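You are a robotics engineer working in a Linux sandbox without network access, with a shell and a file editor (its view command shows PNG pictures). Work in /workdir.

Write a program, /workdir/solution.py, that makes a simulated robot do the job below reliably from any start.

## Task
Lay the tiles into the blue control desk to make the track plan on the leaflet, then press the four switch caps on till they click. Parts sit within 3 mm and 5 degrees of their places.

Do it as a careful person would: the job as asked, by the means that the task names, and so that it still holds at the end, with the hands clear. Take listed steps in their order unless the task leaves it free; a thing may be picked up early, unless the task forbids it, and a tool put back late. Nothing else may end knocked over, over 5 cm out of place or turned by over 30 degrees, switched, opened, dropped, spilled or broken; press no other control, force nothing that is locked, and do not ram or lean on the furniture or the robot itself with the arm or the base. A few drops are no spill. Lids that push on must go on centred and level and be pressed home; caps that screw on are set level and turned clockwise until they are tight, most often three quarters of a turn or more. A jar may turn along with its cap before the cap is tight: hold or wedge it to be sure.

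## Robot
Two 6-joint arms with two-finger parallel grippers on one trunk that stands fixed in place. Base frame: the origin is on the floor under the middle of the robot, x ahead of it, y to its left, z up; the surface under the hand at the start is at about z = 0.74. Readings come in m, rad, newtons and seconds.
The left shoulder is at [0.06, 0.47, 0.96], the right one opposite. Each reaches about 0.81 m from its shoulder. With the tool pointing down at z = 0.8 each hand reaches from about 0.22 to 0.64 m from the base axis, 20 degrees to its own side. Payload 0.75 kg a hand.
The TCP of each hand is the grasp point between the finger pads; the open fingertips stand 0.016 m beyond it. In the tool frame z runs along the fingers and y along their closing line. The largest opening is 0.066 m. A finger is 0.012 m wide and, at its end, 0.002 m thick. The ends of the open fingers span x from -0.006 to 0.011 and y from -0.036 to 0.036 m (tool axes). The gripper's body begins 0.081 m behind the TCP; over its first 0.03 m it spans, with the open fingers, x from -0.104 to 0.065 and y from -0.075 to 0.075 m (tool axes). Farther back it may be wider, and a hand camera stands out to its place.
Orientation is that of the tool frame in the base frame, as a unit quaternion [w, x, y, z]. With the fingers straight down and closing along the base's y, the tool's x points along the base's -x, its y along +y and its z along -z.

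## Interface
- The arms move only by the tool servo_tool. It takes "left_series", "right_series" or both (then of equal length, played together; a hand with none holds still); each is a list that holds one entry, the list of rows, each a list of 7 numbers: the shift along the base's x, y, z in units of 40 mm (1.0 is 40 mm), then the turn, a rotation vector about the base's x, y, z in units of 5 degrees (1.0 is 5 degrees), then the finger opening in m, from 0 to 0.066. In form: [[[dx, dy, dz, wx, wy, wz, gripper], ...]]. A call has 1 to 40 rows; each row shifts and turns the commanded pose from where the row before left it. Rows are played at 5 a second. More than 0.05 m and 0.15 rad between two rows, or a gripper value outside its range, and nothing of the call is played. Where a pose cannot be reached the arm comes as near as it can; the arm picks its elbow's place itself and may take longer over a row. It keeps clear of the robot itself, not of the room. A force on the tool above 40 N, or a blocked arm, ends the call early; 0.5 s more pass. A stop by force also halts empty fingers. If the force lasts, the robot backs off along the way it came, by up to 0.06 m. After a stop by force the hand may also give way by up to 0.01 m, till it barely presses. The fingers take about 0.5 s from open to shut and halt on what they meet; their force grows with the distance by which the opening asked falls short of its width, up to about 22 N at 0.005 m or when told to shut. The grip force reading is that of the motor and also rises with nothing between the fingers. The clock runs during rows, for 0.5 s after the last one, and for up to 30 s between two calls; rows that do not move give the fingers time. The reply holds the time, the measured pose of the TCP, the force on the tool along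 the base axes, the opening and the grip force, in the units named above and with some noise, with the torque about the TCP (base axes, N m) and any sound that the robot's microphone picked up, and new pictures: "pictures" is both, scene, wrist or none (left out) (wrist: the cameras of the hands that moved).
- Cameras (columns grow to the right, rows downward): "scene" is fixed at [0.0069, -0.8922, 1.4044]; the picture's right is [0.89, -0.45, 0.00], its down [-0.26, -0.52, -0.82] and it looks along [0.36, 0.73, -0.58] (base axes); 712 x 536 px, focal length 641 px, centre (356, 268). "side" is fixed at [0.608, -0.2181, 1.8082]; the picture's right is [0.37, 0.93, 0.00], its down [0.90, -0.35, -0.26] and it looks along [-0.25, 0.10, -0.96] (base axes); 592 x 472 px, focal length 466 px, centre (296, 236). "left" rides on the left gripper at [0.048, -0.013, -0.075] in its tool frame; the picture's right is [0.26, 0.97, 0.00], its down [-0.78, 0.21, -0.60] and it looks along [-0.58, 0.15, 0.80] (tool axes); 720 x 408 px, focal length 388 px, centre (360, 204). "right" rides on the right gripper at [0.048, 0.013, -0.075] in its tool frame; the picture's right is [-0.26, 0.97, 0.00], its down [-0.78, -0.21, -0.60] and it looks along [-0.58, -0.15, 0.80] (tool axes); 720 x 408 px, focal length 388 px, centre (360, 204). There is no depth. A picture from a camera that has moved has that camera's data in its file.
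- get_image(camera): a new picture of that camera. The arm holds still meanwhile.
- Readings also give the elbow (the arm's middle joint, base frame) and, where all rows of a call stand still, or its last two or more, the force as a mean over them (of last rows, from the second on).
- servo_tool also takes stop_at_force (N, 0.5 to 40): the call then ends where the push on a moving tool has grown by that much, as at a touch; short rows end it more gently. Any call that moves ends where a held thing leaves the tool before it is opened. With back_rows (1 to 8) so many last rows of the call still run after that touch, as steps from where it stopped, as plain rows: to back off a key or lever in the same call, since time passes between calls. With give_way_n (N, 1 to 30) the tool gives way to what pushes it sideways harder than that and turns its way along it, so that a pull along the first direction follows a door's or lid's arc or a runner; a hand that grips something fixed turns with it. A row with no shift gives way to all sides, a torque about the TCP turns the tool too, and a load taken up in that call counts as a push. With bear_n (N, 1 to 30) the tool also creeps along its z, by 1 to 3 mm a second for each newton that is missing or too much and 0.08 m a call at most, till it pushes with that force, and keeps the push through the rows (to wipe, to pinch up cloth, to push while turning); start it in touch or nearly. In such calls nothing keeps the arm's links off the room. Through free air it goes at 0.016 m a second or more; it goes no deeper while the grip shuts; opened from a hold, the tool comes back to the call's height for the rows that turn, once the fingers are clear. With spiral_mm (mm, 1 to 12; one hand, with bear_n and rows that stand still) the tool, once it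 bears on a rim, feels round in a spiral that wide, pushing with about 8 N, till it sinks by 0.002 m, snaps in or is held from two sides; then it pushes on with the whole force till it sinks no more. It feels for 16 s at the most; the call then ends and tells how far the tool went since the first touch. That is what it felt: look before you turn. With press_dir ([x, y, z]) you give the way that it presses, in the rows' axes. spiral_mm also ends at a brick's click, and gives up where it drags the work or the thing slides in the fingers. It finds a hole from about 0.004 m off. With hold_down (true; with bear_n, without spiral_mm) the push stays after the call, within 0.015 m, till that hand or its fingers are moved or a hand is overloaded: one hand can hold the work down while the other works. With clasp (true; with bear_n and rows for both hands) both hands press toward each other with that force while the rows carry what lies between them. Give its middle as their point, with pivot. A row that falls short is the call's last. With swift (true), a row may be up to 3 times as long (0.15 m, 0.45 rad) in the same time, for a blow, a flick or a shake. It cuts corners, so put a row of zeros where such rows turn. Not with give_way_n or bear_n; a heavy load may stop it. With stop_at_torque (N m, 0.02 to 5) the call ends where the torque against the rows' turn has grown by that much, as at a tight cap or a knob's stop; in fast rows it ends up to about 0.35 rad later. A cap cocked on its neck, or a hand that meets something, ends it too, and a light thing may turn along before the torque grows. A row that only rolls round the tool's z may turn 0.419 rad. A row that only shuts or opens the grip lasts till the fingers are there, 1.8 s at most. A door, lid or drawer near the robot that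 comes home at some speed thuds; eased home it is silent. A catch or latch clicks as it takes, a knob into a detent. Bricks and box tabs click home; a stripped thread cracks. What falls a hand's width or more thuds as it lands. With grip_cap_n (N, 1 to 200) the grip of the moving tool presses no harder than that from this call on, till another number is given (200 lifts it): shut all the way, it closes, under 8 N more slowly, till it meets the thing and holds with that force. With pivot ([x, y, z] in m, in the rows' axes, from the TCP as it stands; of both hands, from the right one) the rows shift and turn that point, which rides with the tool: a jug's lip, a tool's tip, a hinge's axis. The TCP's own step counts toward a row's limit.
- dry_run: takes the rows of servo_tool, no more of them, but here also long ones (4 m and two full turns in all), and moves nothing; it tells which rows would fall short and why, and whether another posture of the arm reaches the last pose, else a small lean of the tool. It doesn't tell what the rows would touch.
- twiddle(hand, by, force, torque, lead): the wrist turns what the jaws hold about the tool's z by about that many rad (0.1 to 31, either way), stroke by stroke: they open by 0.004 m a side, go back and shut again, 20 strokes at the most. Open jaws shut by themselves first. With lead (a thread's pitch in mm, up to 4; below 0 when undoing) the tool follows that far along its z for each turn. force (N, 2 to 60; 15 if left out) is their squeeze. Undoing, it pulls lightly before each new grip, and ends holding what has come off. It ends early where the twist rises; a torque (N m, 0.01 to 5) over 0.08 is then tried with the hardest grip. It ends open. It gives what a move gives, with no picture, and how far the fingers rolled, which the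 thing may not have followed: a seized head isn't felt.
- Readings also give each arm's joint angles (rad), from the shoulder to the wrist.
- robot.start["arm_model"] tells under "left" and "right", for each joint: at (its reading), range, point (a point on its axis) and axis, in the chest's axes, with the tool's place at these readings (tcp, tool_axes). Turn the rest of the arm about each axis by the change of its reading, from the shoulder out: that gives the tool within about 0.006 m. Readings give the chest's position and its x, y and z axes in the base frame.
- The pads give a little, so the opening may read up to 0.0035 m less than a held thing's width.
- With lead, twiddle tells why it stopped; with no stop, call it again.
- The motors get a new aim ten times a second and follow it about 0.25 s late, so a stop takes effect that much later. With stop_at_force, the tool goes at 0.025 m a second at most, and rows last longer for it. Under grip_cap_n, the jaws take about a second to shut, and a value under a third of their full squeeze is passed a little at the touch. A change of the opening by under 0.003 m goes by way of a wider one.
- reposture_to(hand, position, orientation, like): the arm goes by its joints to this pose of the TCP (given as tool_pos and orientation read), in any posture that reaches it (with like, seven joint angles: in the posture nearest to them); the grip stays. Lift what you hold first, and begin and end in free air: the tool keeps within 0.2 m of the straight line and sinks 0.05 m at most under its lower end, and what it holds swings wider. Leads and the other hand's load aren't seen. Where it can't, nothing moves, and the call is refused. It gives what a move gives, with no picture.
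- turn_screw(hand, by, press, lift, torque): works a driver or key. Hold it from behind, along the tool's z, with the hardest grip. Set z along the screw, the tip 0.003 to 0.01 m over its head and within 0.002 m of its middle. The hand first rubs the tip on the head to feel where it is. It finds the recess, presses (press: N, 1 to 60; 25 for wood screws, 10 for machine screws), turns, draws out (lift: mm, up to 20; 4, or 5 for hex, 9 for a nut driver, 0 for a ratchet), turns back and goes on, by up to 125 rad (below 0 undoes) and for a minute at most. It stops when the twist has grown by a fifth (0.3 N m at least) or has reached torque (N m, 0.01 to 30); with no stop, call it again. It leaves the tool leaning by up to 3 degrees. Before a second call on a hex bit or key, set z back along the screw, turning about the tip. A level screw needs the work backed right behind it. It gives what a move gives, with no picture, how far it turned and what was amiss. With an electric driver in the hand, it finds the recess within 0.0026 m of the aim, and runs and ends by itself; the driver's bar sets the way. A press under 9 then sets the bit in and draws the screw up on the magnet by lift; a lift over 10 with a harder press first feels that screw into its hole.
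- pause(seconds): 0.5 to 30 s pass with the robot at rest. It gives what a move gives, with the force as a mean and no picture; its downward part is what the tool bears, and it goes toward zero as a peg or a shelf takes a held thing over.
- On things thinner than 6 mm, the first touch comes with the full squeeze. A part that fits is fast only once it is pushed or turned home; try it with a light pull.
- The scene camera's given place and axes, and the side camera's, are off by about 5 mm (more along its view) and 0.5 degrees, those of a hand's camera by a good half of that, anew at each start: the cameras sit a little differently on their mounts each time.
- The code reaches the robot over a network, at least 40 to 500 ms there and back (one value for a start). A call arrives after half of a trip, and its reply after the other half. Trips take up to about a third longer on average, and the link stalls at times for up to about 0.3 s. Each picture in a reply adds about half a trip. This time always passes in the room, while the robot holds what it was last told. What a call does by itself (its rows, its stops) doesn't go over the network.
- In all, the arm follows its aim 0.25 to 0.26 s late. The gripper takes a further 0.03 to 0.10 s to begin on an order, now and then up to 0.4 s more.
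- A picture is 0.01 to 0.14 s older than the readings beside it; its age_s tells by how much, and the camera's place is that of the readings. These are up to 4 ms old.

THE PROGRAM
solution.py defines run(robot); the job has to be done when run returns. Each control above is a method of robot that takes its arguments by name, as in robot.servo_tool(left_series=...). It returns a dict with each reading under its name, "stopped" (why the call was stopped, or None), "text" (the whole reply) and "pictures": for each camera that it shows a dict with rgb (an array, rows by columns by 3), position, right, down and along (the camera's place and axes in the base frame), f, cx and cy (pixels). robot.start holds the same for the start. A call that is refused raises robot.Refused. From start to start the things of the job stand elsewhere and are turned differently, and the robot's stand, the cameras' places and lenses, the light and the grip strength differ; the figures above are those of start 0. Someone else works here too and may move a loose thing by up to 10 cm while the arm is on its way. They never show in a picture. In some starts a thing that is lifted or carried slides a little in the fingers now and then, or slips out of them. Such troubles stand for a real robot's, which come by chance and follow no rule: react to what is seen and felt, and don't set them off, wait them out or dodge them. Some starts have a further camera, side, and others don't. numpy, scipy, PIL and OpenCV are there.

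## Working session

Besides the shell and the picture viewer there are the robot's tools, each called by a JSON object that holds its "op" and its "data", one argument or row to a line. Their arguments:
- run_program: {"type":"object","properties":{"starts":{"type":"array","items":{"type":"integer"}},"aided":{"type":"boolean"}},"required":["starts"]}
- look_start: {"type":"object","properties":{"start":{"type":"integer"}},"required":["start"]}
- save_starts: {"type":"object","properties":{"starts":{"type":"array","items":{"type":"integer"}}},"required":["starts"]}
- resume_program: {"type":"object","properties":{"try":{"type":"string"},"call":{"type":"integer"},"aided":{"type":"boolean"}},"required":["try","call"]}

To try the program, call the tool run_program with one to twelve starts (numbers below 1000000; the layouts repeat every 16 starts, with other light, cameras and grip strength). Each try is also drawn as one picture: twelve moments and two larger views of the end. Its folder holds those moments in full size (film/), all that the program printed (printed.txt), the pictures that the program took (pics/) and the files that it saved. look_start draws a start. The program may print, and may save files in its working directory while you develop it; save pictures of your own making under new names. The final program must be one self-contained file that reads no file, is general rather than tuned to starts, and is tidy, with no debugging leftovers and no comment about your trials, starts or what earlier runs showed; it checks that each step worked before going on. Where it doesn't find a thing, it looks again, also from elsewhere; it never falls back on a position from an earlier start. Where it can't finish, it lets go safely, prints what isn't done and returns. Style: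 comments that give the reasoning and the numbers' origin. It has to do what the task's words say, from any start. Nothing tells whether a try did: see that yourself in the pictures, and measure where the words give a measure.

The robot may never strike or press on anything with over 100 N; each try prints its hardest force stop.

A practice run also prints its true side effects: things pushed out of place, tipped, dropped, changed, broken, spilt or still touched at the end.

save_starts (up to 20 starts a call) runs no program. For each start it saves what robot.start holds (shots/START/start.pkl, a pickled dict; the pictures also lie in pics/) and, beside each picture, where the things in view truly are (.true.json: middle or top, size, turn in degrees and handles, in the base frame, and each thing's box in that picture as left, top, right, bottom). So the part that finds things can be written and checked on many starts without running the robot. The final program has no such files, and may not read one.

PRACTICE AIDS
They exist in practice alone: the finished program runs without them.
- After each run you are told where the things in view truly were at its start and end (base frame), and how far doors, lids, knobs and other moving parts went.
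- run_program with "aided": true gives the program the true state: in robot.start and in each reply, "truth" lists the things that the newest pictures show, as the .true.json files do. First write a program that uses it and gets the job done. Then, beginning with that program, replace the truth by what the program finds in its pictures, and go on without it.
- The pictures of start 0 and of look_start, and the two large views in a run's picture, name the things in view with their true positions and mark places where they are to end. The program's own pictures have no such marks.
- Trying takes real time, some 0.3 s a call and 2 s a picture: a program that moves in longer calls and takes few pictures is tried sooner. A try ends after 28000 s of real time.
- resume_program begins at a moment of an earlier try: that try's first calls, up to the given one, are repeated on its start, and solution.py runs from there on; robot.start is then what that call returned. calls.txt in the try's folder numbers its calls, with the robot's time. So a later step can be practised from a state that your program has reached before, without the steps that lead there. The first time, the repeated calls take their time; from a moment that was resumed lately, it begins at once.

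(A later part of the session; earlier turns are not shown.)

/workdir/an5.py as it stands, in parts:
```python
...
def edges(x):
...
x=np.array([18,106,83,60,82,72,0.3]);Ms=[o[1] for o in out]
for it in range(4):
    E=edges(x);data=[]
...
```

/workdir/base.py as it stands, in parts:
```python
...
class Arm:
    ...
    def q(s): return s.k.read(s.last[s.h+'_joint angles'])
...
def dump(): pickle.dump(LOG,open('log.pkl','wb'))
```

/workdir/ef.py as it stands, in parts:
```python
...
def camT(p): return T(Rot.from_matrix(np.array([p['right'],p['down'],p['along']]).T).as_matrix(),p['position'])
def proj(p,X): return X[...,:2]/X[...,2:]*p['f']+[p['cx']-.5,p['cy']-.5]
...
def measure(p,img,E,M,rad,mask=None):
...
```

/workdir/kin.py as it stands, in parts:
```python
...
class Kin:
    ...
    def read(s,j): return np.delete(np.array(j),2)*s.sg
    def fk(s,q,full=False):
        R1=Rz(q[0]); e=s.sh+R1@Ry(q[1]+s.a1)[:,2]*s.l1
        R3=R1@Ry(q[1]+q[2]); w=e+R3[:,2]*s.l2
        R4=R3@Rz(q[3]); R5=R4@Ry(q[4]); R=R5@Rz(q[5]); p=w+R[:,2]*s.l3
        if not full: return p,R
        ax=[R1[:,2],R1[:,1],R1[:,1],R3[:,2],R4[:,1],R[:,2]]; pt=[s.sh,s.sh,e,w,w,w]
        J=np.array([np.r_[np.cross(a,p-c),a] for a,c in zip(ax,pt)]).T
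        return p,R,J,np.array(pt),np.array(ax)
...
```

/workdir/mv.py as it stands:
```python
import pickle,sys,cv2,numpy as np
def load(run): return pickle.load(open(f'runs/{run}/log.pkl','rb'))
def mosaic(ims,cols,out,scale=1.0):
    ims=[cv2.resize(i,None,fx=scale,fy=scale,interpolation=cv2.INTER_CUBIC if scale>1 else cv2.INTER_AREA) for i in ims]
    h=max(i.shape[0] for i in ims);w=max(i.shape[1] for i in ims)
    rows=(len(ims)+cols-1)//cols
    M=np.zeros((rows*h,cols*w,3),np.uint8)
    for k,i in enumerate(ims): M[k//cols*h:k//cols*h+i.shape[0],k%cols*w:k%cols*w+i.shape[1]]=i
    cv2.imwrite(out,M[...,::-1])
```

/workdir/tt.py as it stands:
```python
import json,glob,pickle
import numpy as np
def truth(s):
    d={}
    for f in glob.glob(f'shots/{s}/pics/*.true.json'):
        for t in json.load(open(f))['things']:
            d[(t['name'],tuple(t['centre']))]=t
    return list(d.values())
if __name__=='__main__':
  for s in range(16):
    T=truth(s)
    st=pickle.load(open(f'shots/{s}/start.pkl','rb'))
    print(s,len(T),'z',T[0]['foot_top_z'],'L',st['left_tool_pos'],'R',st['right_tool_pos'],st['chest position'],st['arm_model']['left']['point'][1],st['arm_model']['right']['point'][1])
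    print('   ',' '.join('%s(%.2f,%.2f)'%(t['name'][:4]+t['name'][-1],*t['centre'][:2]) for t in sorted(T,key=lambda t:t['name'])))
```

View /workdir/v/a.png

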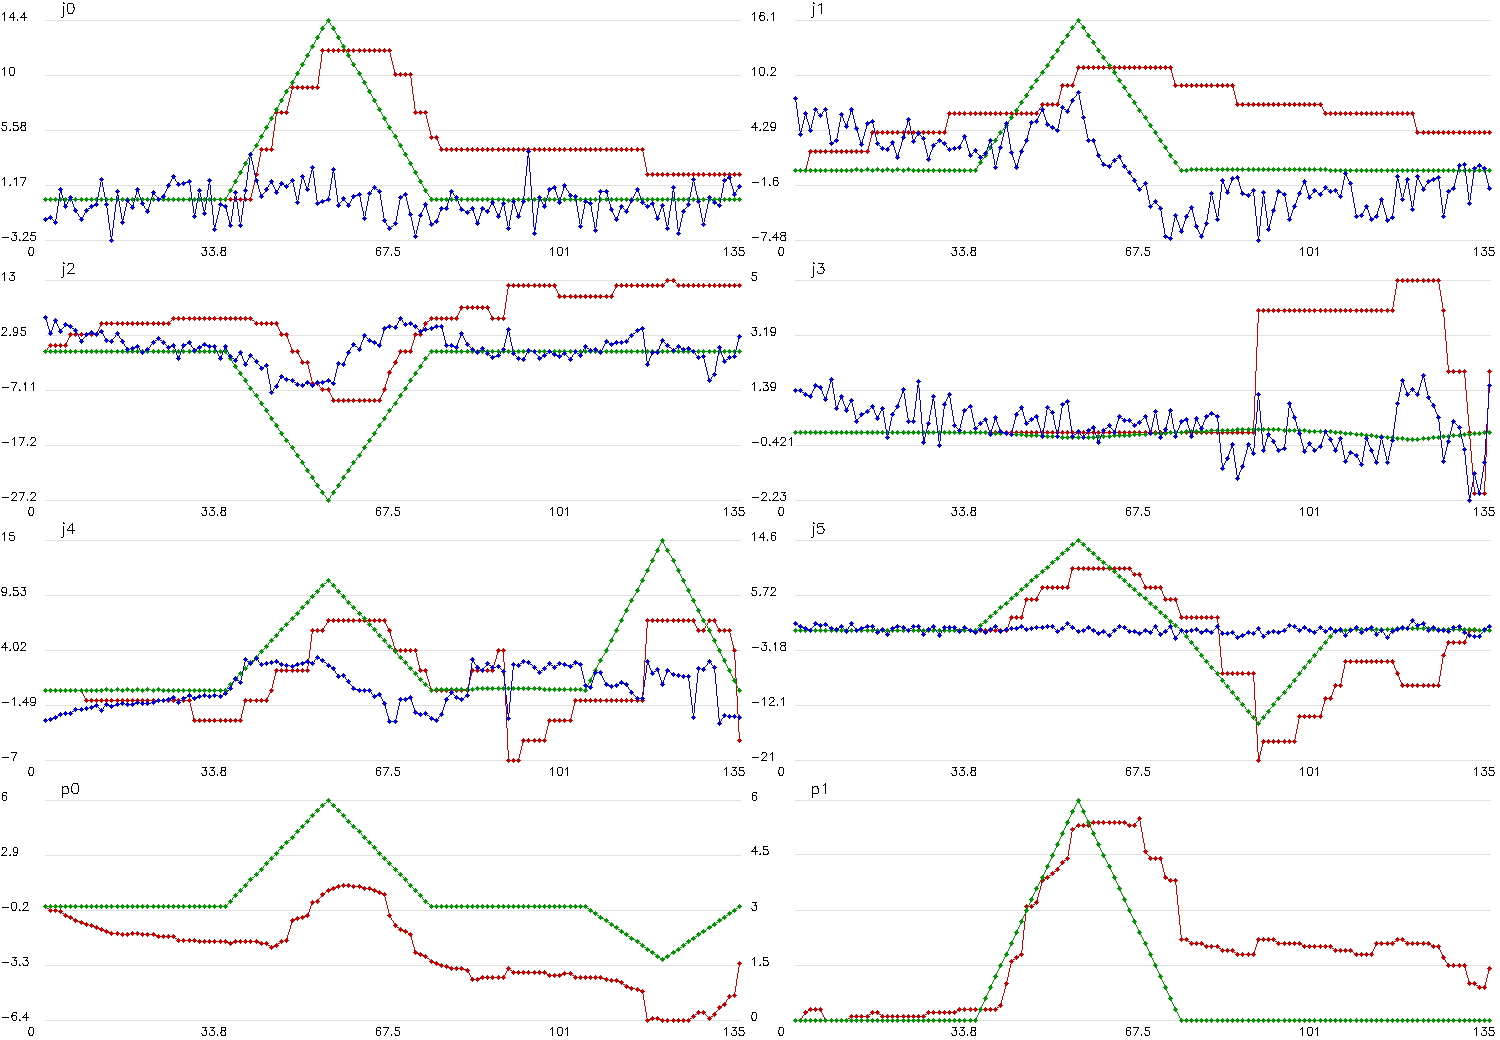

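```bash
cd /workdir
python3 -c "
from mv import *
L={l['tag']:l for l in load('002_start0')}
P=lambda t:(255*(L[t]['r']['pictures']['right']['rgb']/255)**0.5).astype(np.uint8)
mosaic([P('tile')[130:230,190:290],P('tile')[65:165,480:580],P('g0')[100:200,315:415]],3,'v/a.png',5)
L={l['tag']:l for l in load('004_start12')}
P=lambda t:L[t]['r']['pictures'][L[t]['h']]['rgb']
mosaic([P(t) for t in 'r0 r1 r2 r3 r4 r5 l0 l1 l2'.split()],3,'v/b.png',0.75)
"
```

```text
(no output)
```

View /workdir/v/a.png

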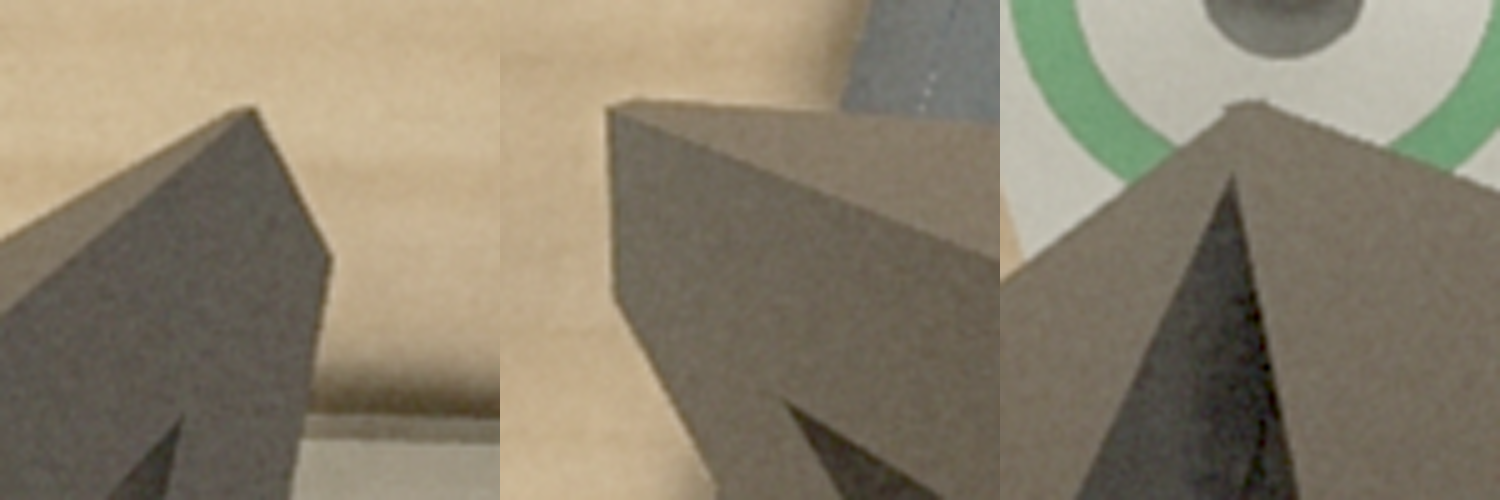

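View /workdir/v/b.png

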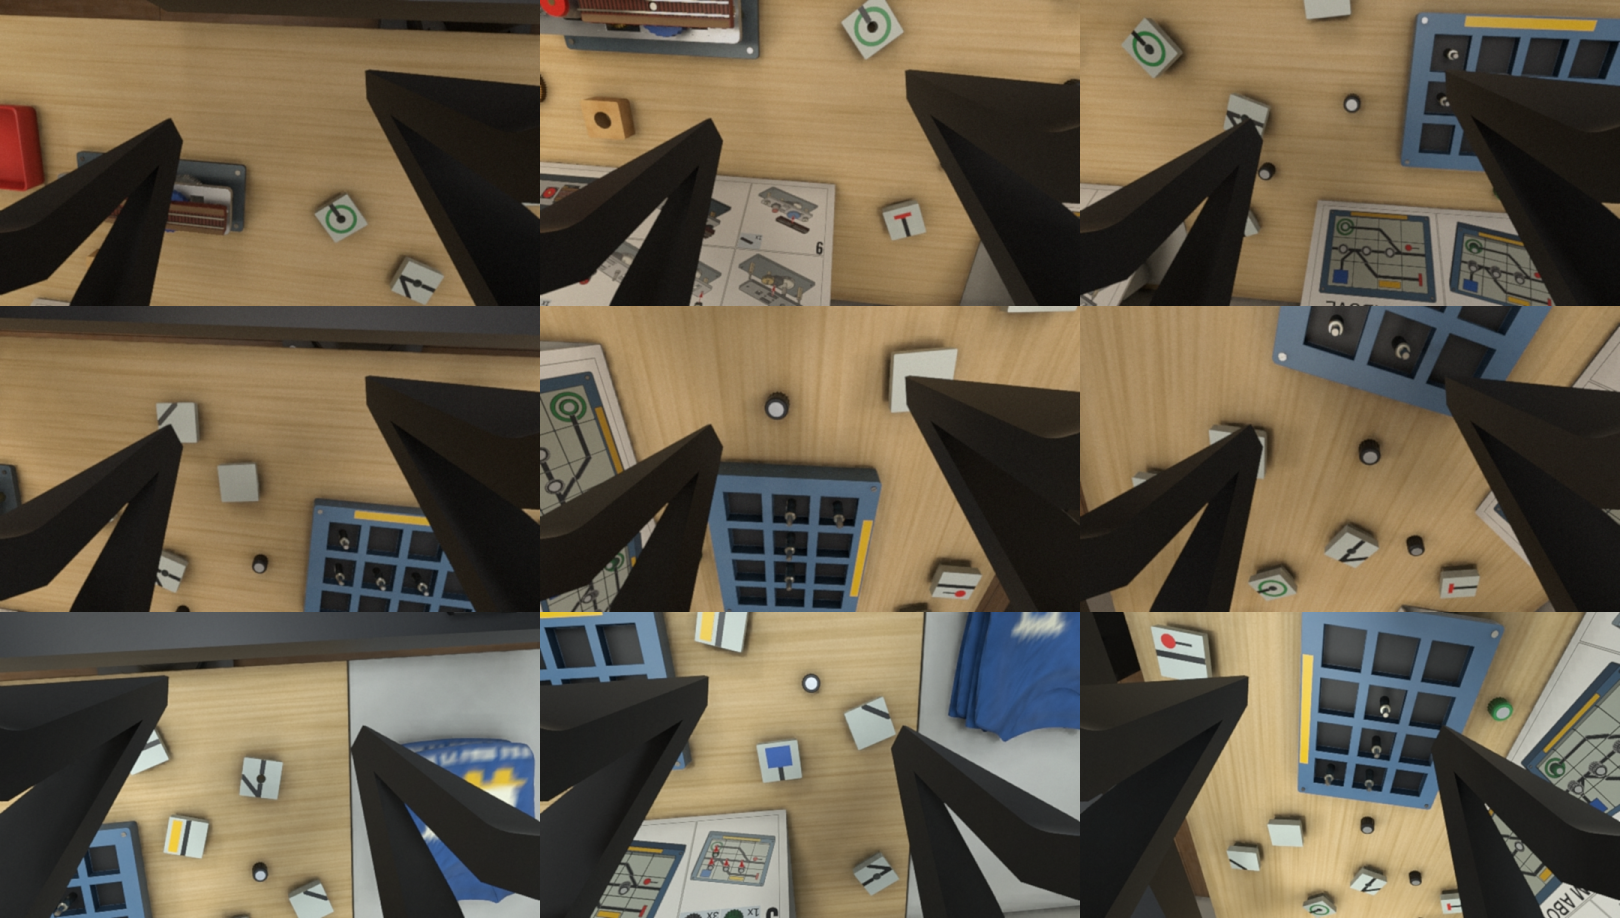

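```bash
cd /workdir && cat > an10.py <<'E'
from mv import *; from ef import *; from kin import *
from scipy.optimize import least_squares
np.set_printoptions(precision=2,suppress=True,linewidth=200)
C={}
for h in ('left','right'):
    v=[]
    for s in range(16):
        st=pickle.load(open(f'shots/{s}/start.pkl','rb'));am=st['arm_model'][h]
        k=Kin(h);v.append(lg(inv(T(*k.fk(k.read(am['at']))[::-1]))@camT(st['pictures'][h])))
    C[h]=ex(np.mean(v,0));print(h,np.mean(v,0)*1000,np.std(v,0)*1000);print(C[h][:3].T*1000)
data=[]
for run in ['004_start%d'%s for s in (3,6,8,10,12,15)]:
    L=load(run)
    for h in C:
        ps=[l['r']['pictures'][h] for l in L if h in l['r']['pictures']]
        p=dict(ps[0]);p['rgb']=np.mean([q['rgb'] for q in ps],0);data.append((h,len(data),p,0.066))
L={l['tag']:l for l in load('002_start0')};n=len(data)
for t,w in (('tile',.066),('g45',.045),('g20',.02)): data.append(('right',n,L[t]['r']['pictures']['right'],w))
def model(x,w):
    xa,xb,t,s1,s2,s3,s4,zs,g=x;E=[]
    for sg in (1,-1):
        A=np.array([xa,sg*(w*500+g),16+zs])/1000;B=np.array([xb,sg*(w*500+g),16])/1000;O=A+[0,sg*t/1000,0]
        for a,b,n in ((O+np.array([s3,sg*s4,-1])*.025,O,20),(A,B,12),(B,B+np.array([-s1,sg*s2,-1])*.03,20)):
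            if sg<0: a,b=b,a
            s=np.linspace(.12,.88,n)[:,None];E.append(np.hstack([a+s*(b-a),np.tile(np.r_[(b-a)/np.linalg.norm(b-a),np.ones(3)*SG/3],(n,1))]))
    return np.vstack(E)
x=np.array([7,-5,2,0.05,0,0.3,0.5,0,0.]);SG=1
p=data[-3][2]
for u in ((240,151),(256,181),(502,86),(503,125)):
    d=C['right'][:3,:3]@[(u[0]-359.5)/387.5,(u[1]-203.5)/387.5,1];c=C['right'][:3,3];print((c+d*(0.016-c[2])/d[2])*1000)
for u,y in (((225,380),-.033),((640,390),.033),((700,98),.048),((100,235),-.048)):
    d=C['right'][:3,:3]@[(u[0]-359.5)/387.5,(u[1]-203.5)/387.5,1];c=C['right'][:3,3];print((c+d*(y-c[1])/d[1])*1000)
# silhouette distance transforms for a coarse start
m=np.zeros((n+1,6));DT=[]
from scipy import ndimage as ni
for h,i,p,w in data:
    g=p['rgb'].mean(2);d=ni.binary_opening(g<0.55*np.median(g[:70]),iterations=1)
    lab,_=ni.label(d);d=np.isin(lab,[a for a in np.unique(lab[-1]) if a]);DT.append(ni.distance_transform_edt(~d)-ni.distance_transform_edt(d))
def res0(z):
    o=[ni.map_coordinates(dt,proj(p,ap(inv(C[h]@ex(z[9+6*i:15+6*i]/1000)),model(z[:9],w)[:,:3])).T[::-1],order=1,mode='nearest') for (h,i,p,w),dt in zip(data,DT)]
    return np.r_[np.concatenate(o),z[9:]/np.tile([3,3,3,5,5,5],n+1),(z[:9]-x)*[.1,.1,3,.1,.1,.1,.1,.3,1]]
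z=least_squares(res0,np.r_[x,m.ravel()],loss='soft_l1',diff_step=None).x;print(z[:9])
for it in range(2):
    ms=[]
    for h,i,p,w in data:
        best=None
        for SG in (1,-1):
            u,nn,d,ok,X=measure(p,p['rgb'].astype(np.float32),model(z[:9],w),inv(C[h]@ex(z[9+6*i:15+6*i]/1000)),3)
            if best is None or ok.sum()>best[2].sum(): best=(u+nn*d[:,None],nn,ok,SG)
        ms.append(best)
    def res(z):
        o=[((tg-proj(p,ap(inv(C[h]@ex(z[9+6*i:15+6*i]/1000)),model(z[:9],w)[:,:3])))*nn).sum(1)[ok] for (h,i,p,w),(tg,nn,ok,_) in zip(data,ms)]
        return np.r_[np.concatenate(o),z[9:]/np.tile([3,3,3,5,5,5],n+1)*.5,(z[:9]-x)*[.1,.1,3,.1,.1,.1,.1,.3,1]]
    s=least_squares(res,z,loss='soft_l1');z=s.x;print(z[:9],np.median(abs(s.fun)),[m[3] for m in ms])
print(z[9:].reshape(-1,6))
E
python3 an10.py
```

```text
left [  48.15  -12.85  -75.28 -544.1  -418.74 1263.62] [0.58 0.61 0.12 0.78 1.08 0.79]
[[ 256.52  966.54    0.16]
 [-775.36  205.88 -597.02]
 [-577.08  153.02  802.23]
 [  48.15  -12.85  -75.28]]
right [  48.22   12.87  -74.8  -448.34 -583.16 1760.08] [0.67 0.64 0.12 0.82 1.24 0.78]
[[-256.98  966.42    0.01]
 [-775.23 -206.14 -597.1 ]
 [-577.04 -153.45  802.17]
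 [  48.22   12.87  -74.8 ]]
[  7.83 -30.68  16.  ]
[ -2.06 -30.49  16.  ]
[ 7.91 37.29 16.  ]
[-2.45 37.08 16.  ]
[-17.97 -33.   -33.07]
[ -2.97  33.   -51.6 ]
[ 20.56  48.   -29.72]
[ 13.37 -48.   -18.68]
[ 8.42 -1.53  1.62  0.3   0.07  0.22  0.38 -0.21  0.29]
[ 8.82 -1.05  2.08  0.35  0.09  0.2   0.43 -0.03 -0.05] 0.09597868122168732 [-1, -1, -1, -1, -1, -1, -1, -1, -1, -1, -1, -1, -1, -1, -1]
[ 8.79 -1.05  2.13  0.35  0.1   0.2   0.43 -0.06 -0.03] 0.08961672549504127 [-1, -1, -1, -1, -1, -1, -1, -1, -1, -1, -1, -1, -1, -1, -1]
[[-2.37 -1.61 -0.8   1.5   1.14  5.7 ]
 [-1.56 -0.46  0.7  -2.65 -6.41  1.67]
 [ 1.63 -1.83  6.08  2.66  5.6   1.15]
 [-2.24  0.    6.88 -4.78 -4.83 -1.64]
 [ 1.75 -3.29  0.42  4.67  6.76  1.53]
 [ 0.57  3.08  3.95 -4.22 -7.14  1.47]
 [ 1.01 -1.7   0.17 -1.51  3.95 -2.74]
 [-1.17 -0.33  2.31 -6.3  -2.98  1.51]
 [ 1.79 -0.78  2.16  0.16  2.31 -1.17]
 [-0.19 -2.15  2.07  1.57  2.63 -2.46]
 [-1.06  0.63  0.49  3.04 -1.16 -0.74]
 [ 0.41 -1.52  0.44  3.02  1.19  0.61]
 [-2.7  -0.92  1.89 -3.72 -5.78 -0.62]]
```

```bash
cd /workdir
sed -e 's/img=cv2.GaussianBlur(p\[.rgb.\].astype(np.float32),(0,0),0.7)/img=cv2.GaussianBlur((255*(p["rgb"]\/160)**GAM).astype(np.float32),(0,0),0.7)/' -e 's/^pickle.dump.*//' -e 's/for it in range(4)/for it in range(2)/' an5.py > an5b.py; for g in 1.6 2.2; do python3 -c "GAM=$g
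exec(open('an5b.py').read())" | tail -1; done
python3 -c "
from mv import *
L={l['tag']:l for l in load('002_start0')}
mosaic([L['g20']['r']['pictures']['right']['rgb']],1,'v/a.png',1)"
```

```text
[ 18.58 105.92  83.08  60.08  81.01  71.82   0.35  -0.34   0.33  -0.36  -0.31  -0.29] 0.08921849011124611
[ 18.59 105.92  83.08  60.06  80.98  71.85   0.36  -0.3    0.26  -0.22  -0.36  -0.29] 0.08354668214361027
```

View /workdir/v/a.png

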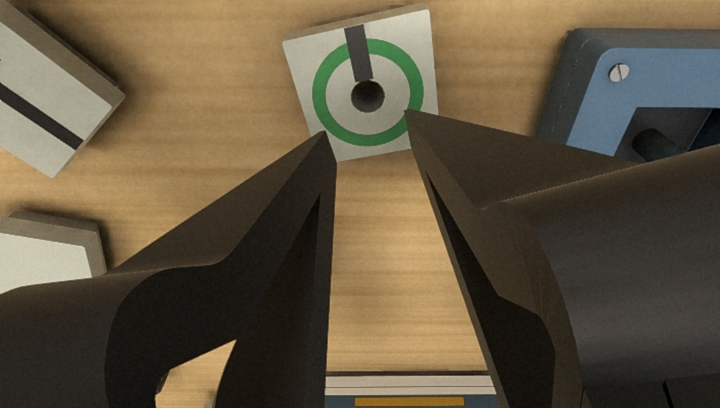

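```bash
mkdir -p /workdir/src && cd /workdir && cat > src/00_head.py <<'E'
"""Lay twelve tiles into the control desk and press the four switch caps on.

The arms' readings are several degrees off, so the hand cameras calibrate them:
every picture of the desk, of a loose part or of the fingers refines one model of
joint offsets and camera mounts.  Each part is then measured where it lies, measured
again in the fingers, set into its place and checked there in a picture.

Lengths are in metres and angles in radians.  A pose is a 4 x 4 matrix; unless told
otherwise it maps a thing's own frame into the base frame.  The frame of a part or of
the desk lies in the middle of its top face, with z up.
"""
import itertools
import math

import cv2
import numpy as np
from scipy.spatial.transform import Rotation

MM = 0.001
DEG = math.pi / 180
UP = np.array([0.0, 0.0, 1.0])
HANDS = ("left", "right")
TABLE_Z = 0.74                      # given in the task

# Sizes of the kit, measured in close pictures of the hand cameras.
PITCH = 46 * MM                     # from pocket to pocket
POCKET_HALF = 18.5 * MM
POCKET_DEPTH = 10 * MM
DESK_HALF = np.array([106.0, 83.0]) * MM
DESK_TOP = TABLE_Z + 26 * MM
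TILE_HALF = 22.5 * MM
TILE_HEIGHT = 22 * MM
HEAD_HEIGHT = 12 * MM               # the wide upper part of a tile, which rests on the desk
FOOT_HALF = 17 * MM                 # the lower part, which goes into the pocket
CAP_RADIUS = 10 * MM
CAP_DISC = 6 * MM                   # radius of the grey disc on a cap's top
CAP_HEIGHT = 16 * MM

# The leaflet's plan in the order of its steps: back, middle and front row, each from
# left to right.  The desk's x runs to the right and its y away from the yellow strip.
# Each entry is a tile's kind and how many quarter turns it lies from PRINTS.
PLAN = (
    (("buffer stop", 0), ("platform", 0), ("curve", 0), ("engine shed", 0)),
    (("signal", 0), ("points", 0), ("points", 2), ("mirrored points", 0)),
    (("blank", 0), ("curve", 2), ("straight", 0), ("turntable", 0)),
)
CAP_PLAN = (("black cap", 1, 1), ("black cap", 1, 2), ("black cap", 1, 3), ("green cap", 2, 3))
E
cat > src/10_geom.py <<'E'


# ---------------------------------------------------------------- poses

def rot_y(angle):
    c, s = math.cos(angle), math.sin(angle)
    return np.array([[c, 0, s], [0, 1, 0], [-s, 0, c]])


def rot_z(angle):
    c, s = math.cos(angle), math.sin(angle)
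    return np.array([[c, -s, 0], [s, c, 0], [0, 0, 1]])


def make_pose(rotation=None, position=(0, 0, 0)):
    pose = np.eye(4)
    if rotation is not None:
        pose[:3, :3] = rotation
    pose[:3, 3] = position
    return pose


def level_pose(x, y, z, yaw=0.0):
    return make_pose(rot_z(yaw), (x, y, z))


def invert(pose):
    return make_pose(pose[:3, :3].T, -pose[:3, :3].T @ pose[:3, 3])


def apply(pose, points):
    return np.asarray(points) @ pose[:3, :3].T + pose[:3, 3]


def shifted(pose, shift):
    return make_pose(pose[:3, :3], pose[:3, 3] + shift)


def from_vector(vector):
    """The pose of six numbers: a shift and a rotation vector."""
    return make_pose(cv2.Rodrigues(np.array(vector[3:6], float))[0], vector[:3])


def to_vector(pose):
    return np.r_[pose[:3, 3], Rotation.from_matrix(pose[:3, :3]).as_rotvec()]


def yaw_of(pose):
    return math.atan2(pose[1, 0] - pose[0, 1], pose[0, 0] + pose[1, 1])


def tilt_of(pose):
    return math.acos(np.clip(pose[2, 2], -1, 1))


def wrap(angle, period=2 * math.pi):
    return (angle + period / 2) % period - period / 2


def apart(a, b):
    """How far two poses lie from each other, seen from above."""
    return math.hypot(*(a[:2, 3] - b[:2, 3]))


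def adjoint(pose):
    """Carries a small motion (shift, turn) from the pose's own frame into its parent's."""
    rotation = pose[:3, :3]
    x, y, z = pose[:3, 3]
    matrix = np.zeros((6, 6))
    matrix[:3, :3] = matrix[3:, 3:] = rotation
    matrix[:3, 3:] = np.array([[0, -z, y], [z, 0, -x], [-y, x, 0]]) @ rotation
    return matrix


# ---------------------------------------------------------------- kinematics

class Chain:
    """One arm: waist, shoulder, elbow and a wrist whose three axes meet in a point.

    Angles are counted as on the right arm; three of the left arm's axes are mirrored.
    """

    def __init__(self, start, hand):
        model = start["arm_model"][hand]
        self.signs = np.array([-1, 1, 1, -1, 1, -1]) if hand == "left" else np.ones(6)
        shoulder, elbow, wrist = (np.array(model["point"][i]) for i in (1, 3, 5))
        self.shoulder = shoulder + np.round(start["chest position"], 3)
        self.upper = np.linalg.norm(elbow - shoulder)
        self.fore = np.linalg.norm(wrist - elbow)
        self.hand = np.linalg.norm(model["tcp"] - wrist)
        at = self.angles(model["at"])
        forward, _, up = rot_z(-at[0]) @ (elbow - shoulder)
        self.crank = math.atan2(forward, up) - at[1]    # the upper arm is L-shaped
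        self.low, self.high = np.delete(np.array(model["range"]), 2, axis=0).T

    def angles(self, reading):
        """The third of the seven readings belongs to no real joint."""
        return np.delete(np.array(reading, float), 2) * self.signs

    def links(self, q):
        """The tool's pose and, for each joint, a point on its axis and the axis."""
        waist = rot_z(q[0])
        elbow = self.shoulder + waist @ rot_y(q[1] + self.crank)[:, 2] * self.upper
        fore = waist @ rot_y(q[1] + q[2]) @ rot_z(q[3])
        wrist = elbow + fore[:, 2] * self.fore
        tool = fore @ rot_y(q[4]) @ rot_z(q[5])
        points = np.array([self.shoulder, self.shoulder, elbow, wrist, wrist, wrist])
        axes = np.array([UP, waist[:, 1], waist[:, 1], fore[:, 2], fore[:, 1], tool[:, 2]])
        return make_pose(tool, wrist + tool[:, 2] * self.hand), points, axes

    def forward(self, q):
        return self.links(q)[0]

    def inverse(self, tool):
        """Joint angles for a pose of the tool, elbow up; None if it is out of reach."""
        reach = tool[:3, 3] - tool[:3, 2] * self.hand - self.shoulder
        cosine = (reach @ reach - self.upper ** 2 - self.fore ** 2) / (2 * self.upper * self.fore)
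        if abs(cosine) >= 1:
            return None
        bend = math.acos(cosine)
        waist = math.atan2(reach[1], reach[0])
        shoulder = (math.atan2(math.hypot(*reach[:2]), reach[2]) - self.crank
                    - math.atan2(self.fore * math.sin(bend), self.upper + self.fore * cosine))
        elbow = bend + self.crank
        rest = (rot_z(waist) @ rot_y(shoulder + elbow)).T @ tool[:3, :3]
        return np.array([waist, shoulder, elbow, math.atan2(rest[1, 2], rest[0, 2]),
                         math.acos(np.clip(rest[2, 2], -1, 1)), math.atan2(rest[2, 1], -rest[2, 0])])
E
cat > src/20_edges.py <<'E'


# ---------------------------------------------------------------- pictures and edges
# A thing's outline is an array of samples.  Each row holds a point, the edge's direction
# and three weights on red, green and blue.  The weighted sum is higher on the left of the
# edge than on its right, so a shape that stands out is drawn counterclockwise.

def line_edge(a, b, weights, step=1.5 * MM, trim=1.0 * MM):
    a, b = np.array(a, float), np.array(b, float)
    length = np.linalg.norm(b - a)
    direction = (b - a) / length
    along = np.linspace(trim, length - trim, max(2, round(length / step)))[:, None]
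    return np.hstack([a + along * direction, np.tile(np.r_[direction, weights], (len(along), 1))])


def polygon_edges(corners, z, weights, **spacing):
    corners = [(x, y, z) for x, y in corners]
    return np.vstack([line_edge(a, b, weights, **spacing)
                      for a, b in zip(corners, corners[1:] + corners[:1])])


def circle_edges(centre, radius, weights, count=40):
    angle = np.arange(count) * 2 * math.pi / count
    c, s, zero = np.cos(angle), np.sin(angle), np.zeros(count)
    return np.c_[np.c_[c, s, zero] * radius + centre, -s, c, zero, np.tile(weights, (count, 1))]


def box(x0, x1, y0, y1):
    return np.array([(x0, y0), (x1, y0), (x1, y1), (x0, y1)], float)


def square(half):
    return box(-half, half, -half, half)


def sample(image, pixels):
    """The image at an array of (column, row) places, shaped rows x columns x 2."""
    pixels = np.clip(pixels, -9, 9999).astype(np.float32)
    return cv2.remap(image, pixels, None, cv2.INTER_LINEAR, borderMode=cv2.BORDER_REPLICATE)


class View:
    """One picture.  For a hand's camera it also keeps the joint angles it was taken at."""

    def __init__(self, picture, hand=None, q=None, opening=None):
        self.rgb = cv2.GaussianBlur(np.asarray(picture["rgb"], np.float32), (0, 0), 0.7)
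        self.focal = picture["f"]
        self.centre = np.array([picture["cx"], picture["cy"]]) - 0.5
        axes = np.array([picture["right"], picture["down"], picture["along"]]).T
        self.camera = make_pose(Rotation.from_matrix(axes).as_matrix(), picture["position"])
        self.hand, self.q, self.opening = hand, q, opening
        self.uncover()

    def uncover(self):
        self.clear = np.zeros(self.rgb.shape[:2], np.uint8)
        self.clear[3:-3, 3:-3] = 1

    def cover(self, points, margin):
        """Leave out the polygon through points (camera frame), widened by some pixels."""
        polygon = [np.round(self.project(points)).astype(np.int32)]
        cv2.fillPoly(self.clear, polygon, 0)
        cv2.polylines(self.clear, polygon, True, 0, 2 * margin)

    def project(self, points):
        return points[..., :2] / np.maximum(points[..., 2:], MM) * self.focal + self.centre

    def pixels_of(self, points):
        return self.project(apply(invert(self.camera), points))

    def shows(self, pixels):
        rows, columns = self.clear.shape
        return self.clear[np.clip(pixels[..., 1] + 0.5, 0, rows - 1).astype(int),
                          np.clip(pixels[..., 0] + 0.5, 0, columns - 1).astype(int)] > 0

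    def from_above(self, area, z, cell):
        """The picture redrawn on a level plane: colours, where they are valid, and places."""
        x0, x1, y0, y1 = area
        x, y = np.meshgrid(np.arange(x0, x1, cell), np.arange(y0, y1, cell))
        places = np.dstack([x, y, np.full_like(x, z)])
        pixels = self.pixels_of(places)
        return sample(self.rgb, pixels), self.shows(pixels), places

    def normals(self, edges, pose):
        """Where samples fall in the picture, and the unit steps to their left."""
        points = apply(pose, edges[:, :3])
        pixels = self.project(points)
        along = self.project(points + edges[:, 3:6] @ pose[:3, :3].T * 1e-5) - pixels
        along /= np.linalg.norm(along, axis=1, keepdims=True) + 1e-12
        return pixels, np.c_[along[:, 1], -along[:, 0]]

    def find_edges(self, edges, pixels, normals, radius):
        """For each sample: how far off the edge lies, its strength, and its brighter side."""
        steps = np.arange(-radius - 3, radius + 4)
        colours = sample(self.rgb, pixels[:, None] + steps[:, None] * normals[:, None])
        profile = np.einsum("nsc,nc->ns", colours, edges[:, 6:9])
        slope = profile[:, 2:] - profile[:, :-2]
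        inner = slope[:, 2:-2]
        peaks = inner * (inner >= slope[:, 1:-3]) * (inner >= slope[:, 3:-1])
        peaks = peaks * (1 - 0.5 * (steps[3:-3] / (radius + 0.5)) ** 2)
        row, best = np.arange(len(edges)), peaks.argmax(1) + 2
        around = np.arange(-2, 3)
        hump = np.maximum(slope[row[:, None], best[:, None] + around] - 0.4 * slope[row, best, None], 1e-9)
        left, right = colours[row, best + 3].sum(1) + 10, colours[row, best - 1].sum(1) + 10
        return steps[best + 1] + hump @ around / hump.sum(1), peaks.max(1), (left - right) / (left + right)


MIN_CONTRAST = 7            # grey levels over two pixels; the grain stays under it
BLOOM = (0.7, 0.4)          # pixels by which full white spreads over black: mean and spread


class Fit:
    """An outline fitted to a view.  Its pose is given in the camera's frame.

    spread tells how far the pose may stray from the guess, along and about its own axes.
    quality is the share of the visible samples that lie on an edge.
    """

    def __init__(self, view, edges, guess, spread, radii=(8, 4, 2, 2)):
        self.pose, self.info = guess, np.zeros((6, 6))
        self.quality, self.visible, self.count = 0.0, 0.0, 0
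        prior = np.diag(1 / np.r_[spread, BLOOM[1]] ** 2)
        bloom = BLOOM[0]
        for radius in radii:
            pixels, normals = view.normals(edges, self.pose)
            shown = view.shows(pixels)
            if shown.sum() < 8:
                return
            pixels, normals, points = pixels[shown], normals[shown], edges[shown, :3]
            offset, strength, brighter = view.find_edges(edges[shown], pixels, normals, radius)
            found = pixels + normals * offset[:, None]
            for step in range(4):
                seen = apply(self.pose, points)
                miss = ((found - view.project(seen)) * normals).sum(1) + bloom * brighter
                slope = np.c_[normals, -(normals * seen[:, :2]).sum(1) / seen[:, 2]]
                slope = slope * view.focal / seen[:, 2:] @ self.pose[:3, :3]
                jacobian = np.c_[slope, np.cross(points, slope), -brighter]
                # Neighbouring samples share their errors: each counts as good to half a pixel.
                weight = 4 * (strength > MIN_CONTRAST) / (1 + (miss / max(0.8, radius * 0.6 ** step)) ** 2) ** 2
                info = jacobian.T @ (jacobian * weight[:, None])
                pull = np.r_[to_vector(invert(self.pose) @ guess), BLOOM[0] - bloom]
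                change = np.linalg.solve(info + prior, jacobian.T @ (weight * miss) + prior @ pull)
                self.pose, bloom = self.pose @ from_vector(change), bloom + change[6]
        self.info = info[:6, :6] - np.outer(info[6, :6], info[6, :6]) / (info[6, 6] + prior[6, 6])
        self.count = int(((strength > MIN_CONTRAST) & (abs(miss) < 1.0)).sum())
        self.quality, self.visible = self.count / shown.sum(), shown.mean()


def search_fit(view, edges, guess, spread, enough=0.8, tries=12, radii=(12, 6, 3, 2)):
    """The best of several fits that begin around the guess."""
    random = np.random.default_rng(0)
    best = Fit(view, edges, guess, spread, radii)
    for _ in range(tries):
        if best.quality >= enough:
            break
        fit = Fit(view, edges, guess @ from_vector(random.normal(size=6) * spread), spread, radii)
        if fit.count * fit.quality > best.count * best.quality:
            best = fit
    return best


def spread_of(shift, height, tilt, turn):
    """A spread for Fit from millimetres and degrees."""
    return np.array([shift * MM, shift * MM, height * MM, tilt * DEG, tilt * DEG, turn * DEG])


def behind(eye, points, pose, half, height):
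    """Which points a square block hides from the eye.  The block hangs under its pose."""
    to_block = invert(pose)
    eye, points = apply(to_block, eye), apply(to_block, points)
    ray = points - eye + 1e-12
    a, b = (np.array([-half, -half, -height]) - eye) / ray, (np.array([half, half, 0]) - eye) / ray
    return np.minimum(a, b).max(1) < np.minimum(np.maximum(a, b).min(1), 1)
E
cat > dev.py <<'E'
import glob,pickle,json,time
def loadsrc(upto='99',g=None):
    g={} if g is None else g
    for f in sorted(glob.glob('/workdir/src/*.py')):
        if f.split('/')[-1][:2]<=upto: exec(compile(open(f).read(),f,'exec'),g)
    return g
from mv import *
from tt import truth
np.set_printoptions(precision=2,suppress=True,linewidth=200)
def dots(im,pts,col=(0,255,0),s=1):
    for u in pts:
        x,y=int(round((u[0]+.5)*s-.5)),int(round((u[1]+.5)*s-.5))
        if 0<=x<im.shape[1] and 0<=y<im.shape[0]: im[y:y+(s>1)+1,x:x+(s>1)+1]=col
    return im
E
cat > t1.py <<'E'
from dev import *
loadsrc('20',globals())
# room seen from above in the desk frame
def desk_edges():
    E=[polygon_edges(box(-.106,.106,-.083,.083),0,(-.7,0,.8),step=.003,trim=.005),polygon_edges(box(-.06,.06,-.081,-.072),0.0003,(.7,.3,-.3),step=.003)]
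    for i in range(4):
        for j in range(3): E.append(polygon_edges(square(.0185)+[(i-1.5)*PITCH,(j-1)*PITCH],0,(.2,-.3,-1),step=.003))
    return np.vstack(E)
def find_desk(view):
    cell=4*MM
    rgb,ok,pl=view.from_above((0.1,0.8,-0.55,0.45),DESK_TOP,cell)
    r,g,b=np.moveaxis(rgb+8,2,0)
    blue=((b>1.15*r)&(g>1.05*r)).astype(np.float32);yel=((r>2.2*b)&(g>1.7*b)).astype(np.float32)
    wood=np.median(r[ok&(r>1.3*b)]);dark=(r<0.55*wood).astype(np.float32)
    best=None
    u,v=np.meshgrid(*[np.arange(-38,39)*cell]*2)
    for yaw in np.arange(0,360,4)*DEG:
        x=u*np.cos(yaw)+v*np.sin(yaw);y=-u*np.sin(yaw)+v*np.cos(yaw)
        d=np.maximum(abs(x)-.106,abs(y)-.083)
        pocket=(d<-.018)&(abs(wrap(x-PITCH/2,PITCH))<.018)&(abs(wrap(y,PITCH))<.018);strip=(abs(x)<.06)&(abs(y+.0765)<.005)
        top=(d<0)&~pocket&~strip;ring=(d>.008)&(d<.025)
        n=lambda m:(m/m.sum()).astype(np.float32)
        s=cv2.filter2D(blue*ok,-1,n(top)-.5*n(ring)-.5*n(pocket)-.3*n(strip))+cv2.filter2D(dark*ok,-1,.3*(n(pocket)-n(ring)-n(strip)))
        i=np.unravel_index(s.argmax(),s.shape)
        if best is None or s[i]>best[0]: best=(s[i],level_pose(*pl[i],yaw))
    return best
ims=[];DD={}
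for s in range(16):
    st=pickle.load(open(f'shots/{s}/start.pkl','rb'));o=[]
    for c in ('scene','side'):
        v=View(st['pictures'][c]);sc,D=find_desk(v)
        f=Fit(v,desk_edges(),invert(v.camera)@D,spread_of(10,1,.5,5),(3,2,2));D=v.camera@f.pose
        o.append((f.quality,D,v));print(s,c,'%.2f %.2f'%(sc,f.quality),D[:3,3]*1000,round(yaw_of(D)/DEG,1),end=' | ')
    print();q,D,v=max(o,key=lambda a:a[0]*-a[2].camera[2,2]);DD[s]=D
    x,y=np.meshgrid(np.arange(-.45,.75,.003),np.arange(.45,-.27,-.003))
    im=sample(v.rgb,v.pixels_of(apply(D,np.dstack([x,y,x*0-.026])))).astype(np.uint8)
    im[(abs(wrap(x,.1))<.002)&(abs(wrap(y,.1))<.01)|(abs(wrap(x,.1))<.01)&(abs(wrap(y,.1))<.002)]=(255,0,0)
    ims.append(im)
pickle.dump(DD,open('v/desks.pkl','wb'))
mosaic(ims,4,'v/a.png')
E
python3 t1.py
```

```text
0 scene 0.74 0.95 [ 432.45 -151.91  768.07] -89.7 | 0 side 0.61 0.88 [ 440.34 -152.08  767.72] -90.1 | 
1 scene 0.94 0.95 [ 382.63 -111.65  763.8 ] -90.3 | 1 side 0.65 0.66 [387.  -97.9 771.3] -89.9 | 
2 scene 1.09 0.95 [437.29 -53.7  771.07] -89.3 | 2 side 0.66 0.65 [434.1  -58.24 765.38] -90.3 | 
3 scene 0.74 0.93 [436.86  11.54 762.07] -90.0 | 3 side 0.58 0.94 [431.96  -8.91 772.49] -90.1 | 
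4 scene 0.44 0.11 [335.65 433.73 766.16] 2.6 | 4 side 0.58 0.93 [385.34 -59.8  765.2 ] -90.0 | 
5 scene 0.74 0.95 [ 485.66 -101.97  772.28] -90.2 | 5 side 0.20 0.10 [ 443.29 -181.69  765.99] 40.3 | 
6 scene 0.88 0.95 [487.68 -55.04 761.58] -90.2 | 6 side 0.41 0.16 [514.84 442.92 765.68] 86.8 | 
7 scene 1.00 0.95 [431.9   -5.63 766.62] -89.8 | 7 side 0.98 0.95 [439.34  -4.59 765.61] -90.2 | 
8 scene 0.76 0.94 [ 484.54 -162.    769.41] -90.2 | 8 side 0.40 0.43 [ 530.51 -143.7   765.78] 90.2 | 
9 scene 0.79 0.95 [ 381.4  -167.11  761.89] -89.9 | 9 side 0.40 0.42 [ 377.64 -150.67  764.61] -89.9 | 
10 scene 0.89 0.93 [ 434.44 -109.77  764.67] -90.2 | 10 side 0.49 0.43 [443.57 -97.97 768.29] -90.0 | 
11 scene 0.83 0.95 [429.07 -97.48 770.41] -89.8 | 11 side 0.72 0.67 [ 434.1  -105.44  765.62] -89.8 | 
12 scene 0.51 0.36 [491.07  -1.4  765.25] 90.2 | 12 side 0.53 0.23 [370.12 424.61 766.5 ] 0.9 | 
13 scene 0.79 0.95 [387.24 -53.52 765.01] -89.9 | 13 side 0.42 0.72 [382.54 -52.16 765.5 ] -90.0 | 
14 scene 0.71 0.95 [487.7  -69.9  761.24] -90.3 | 14 side 0.71 0.74 [485.4  -58.29 768.06] -90.0 | 
15 scene 0.76 0.72 [ 428.27 -106.92  764.13] -90.2 | 15 side 0.64 0.66 [ 430.36 -103.14  765.64] -89.7 | 
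```

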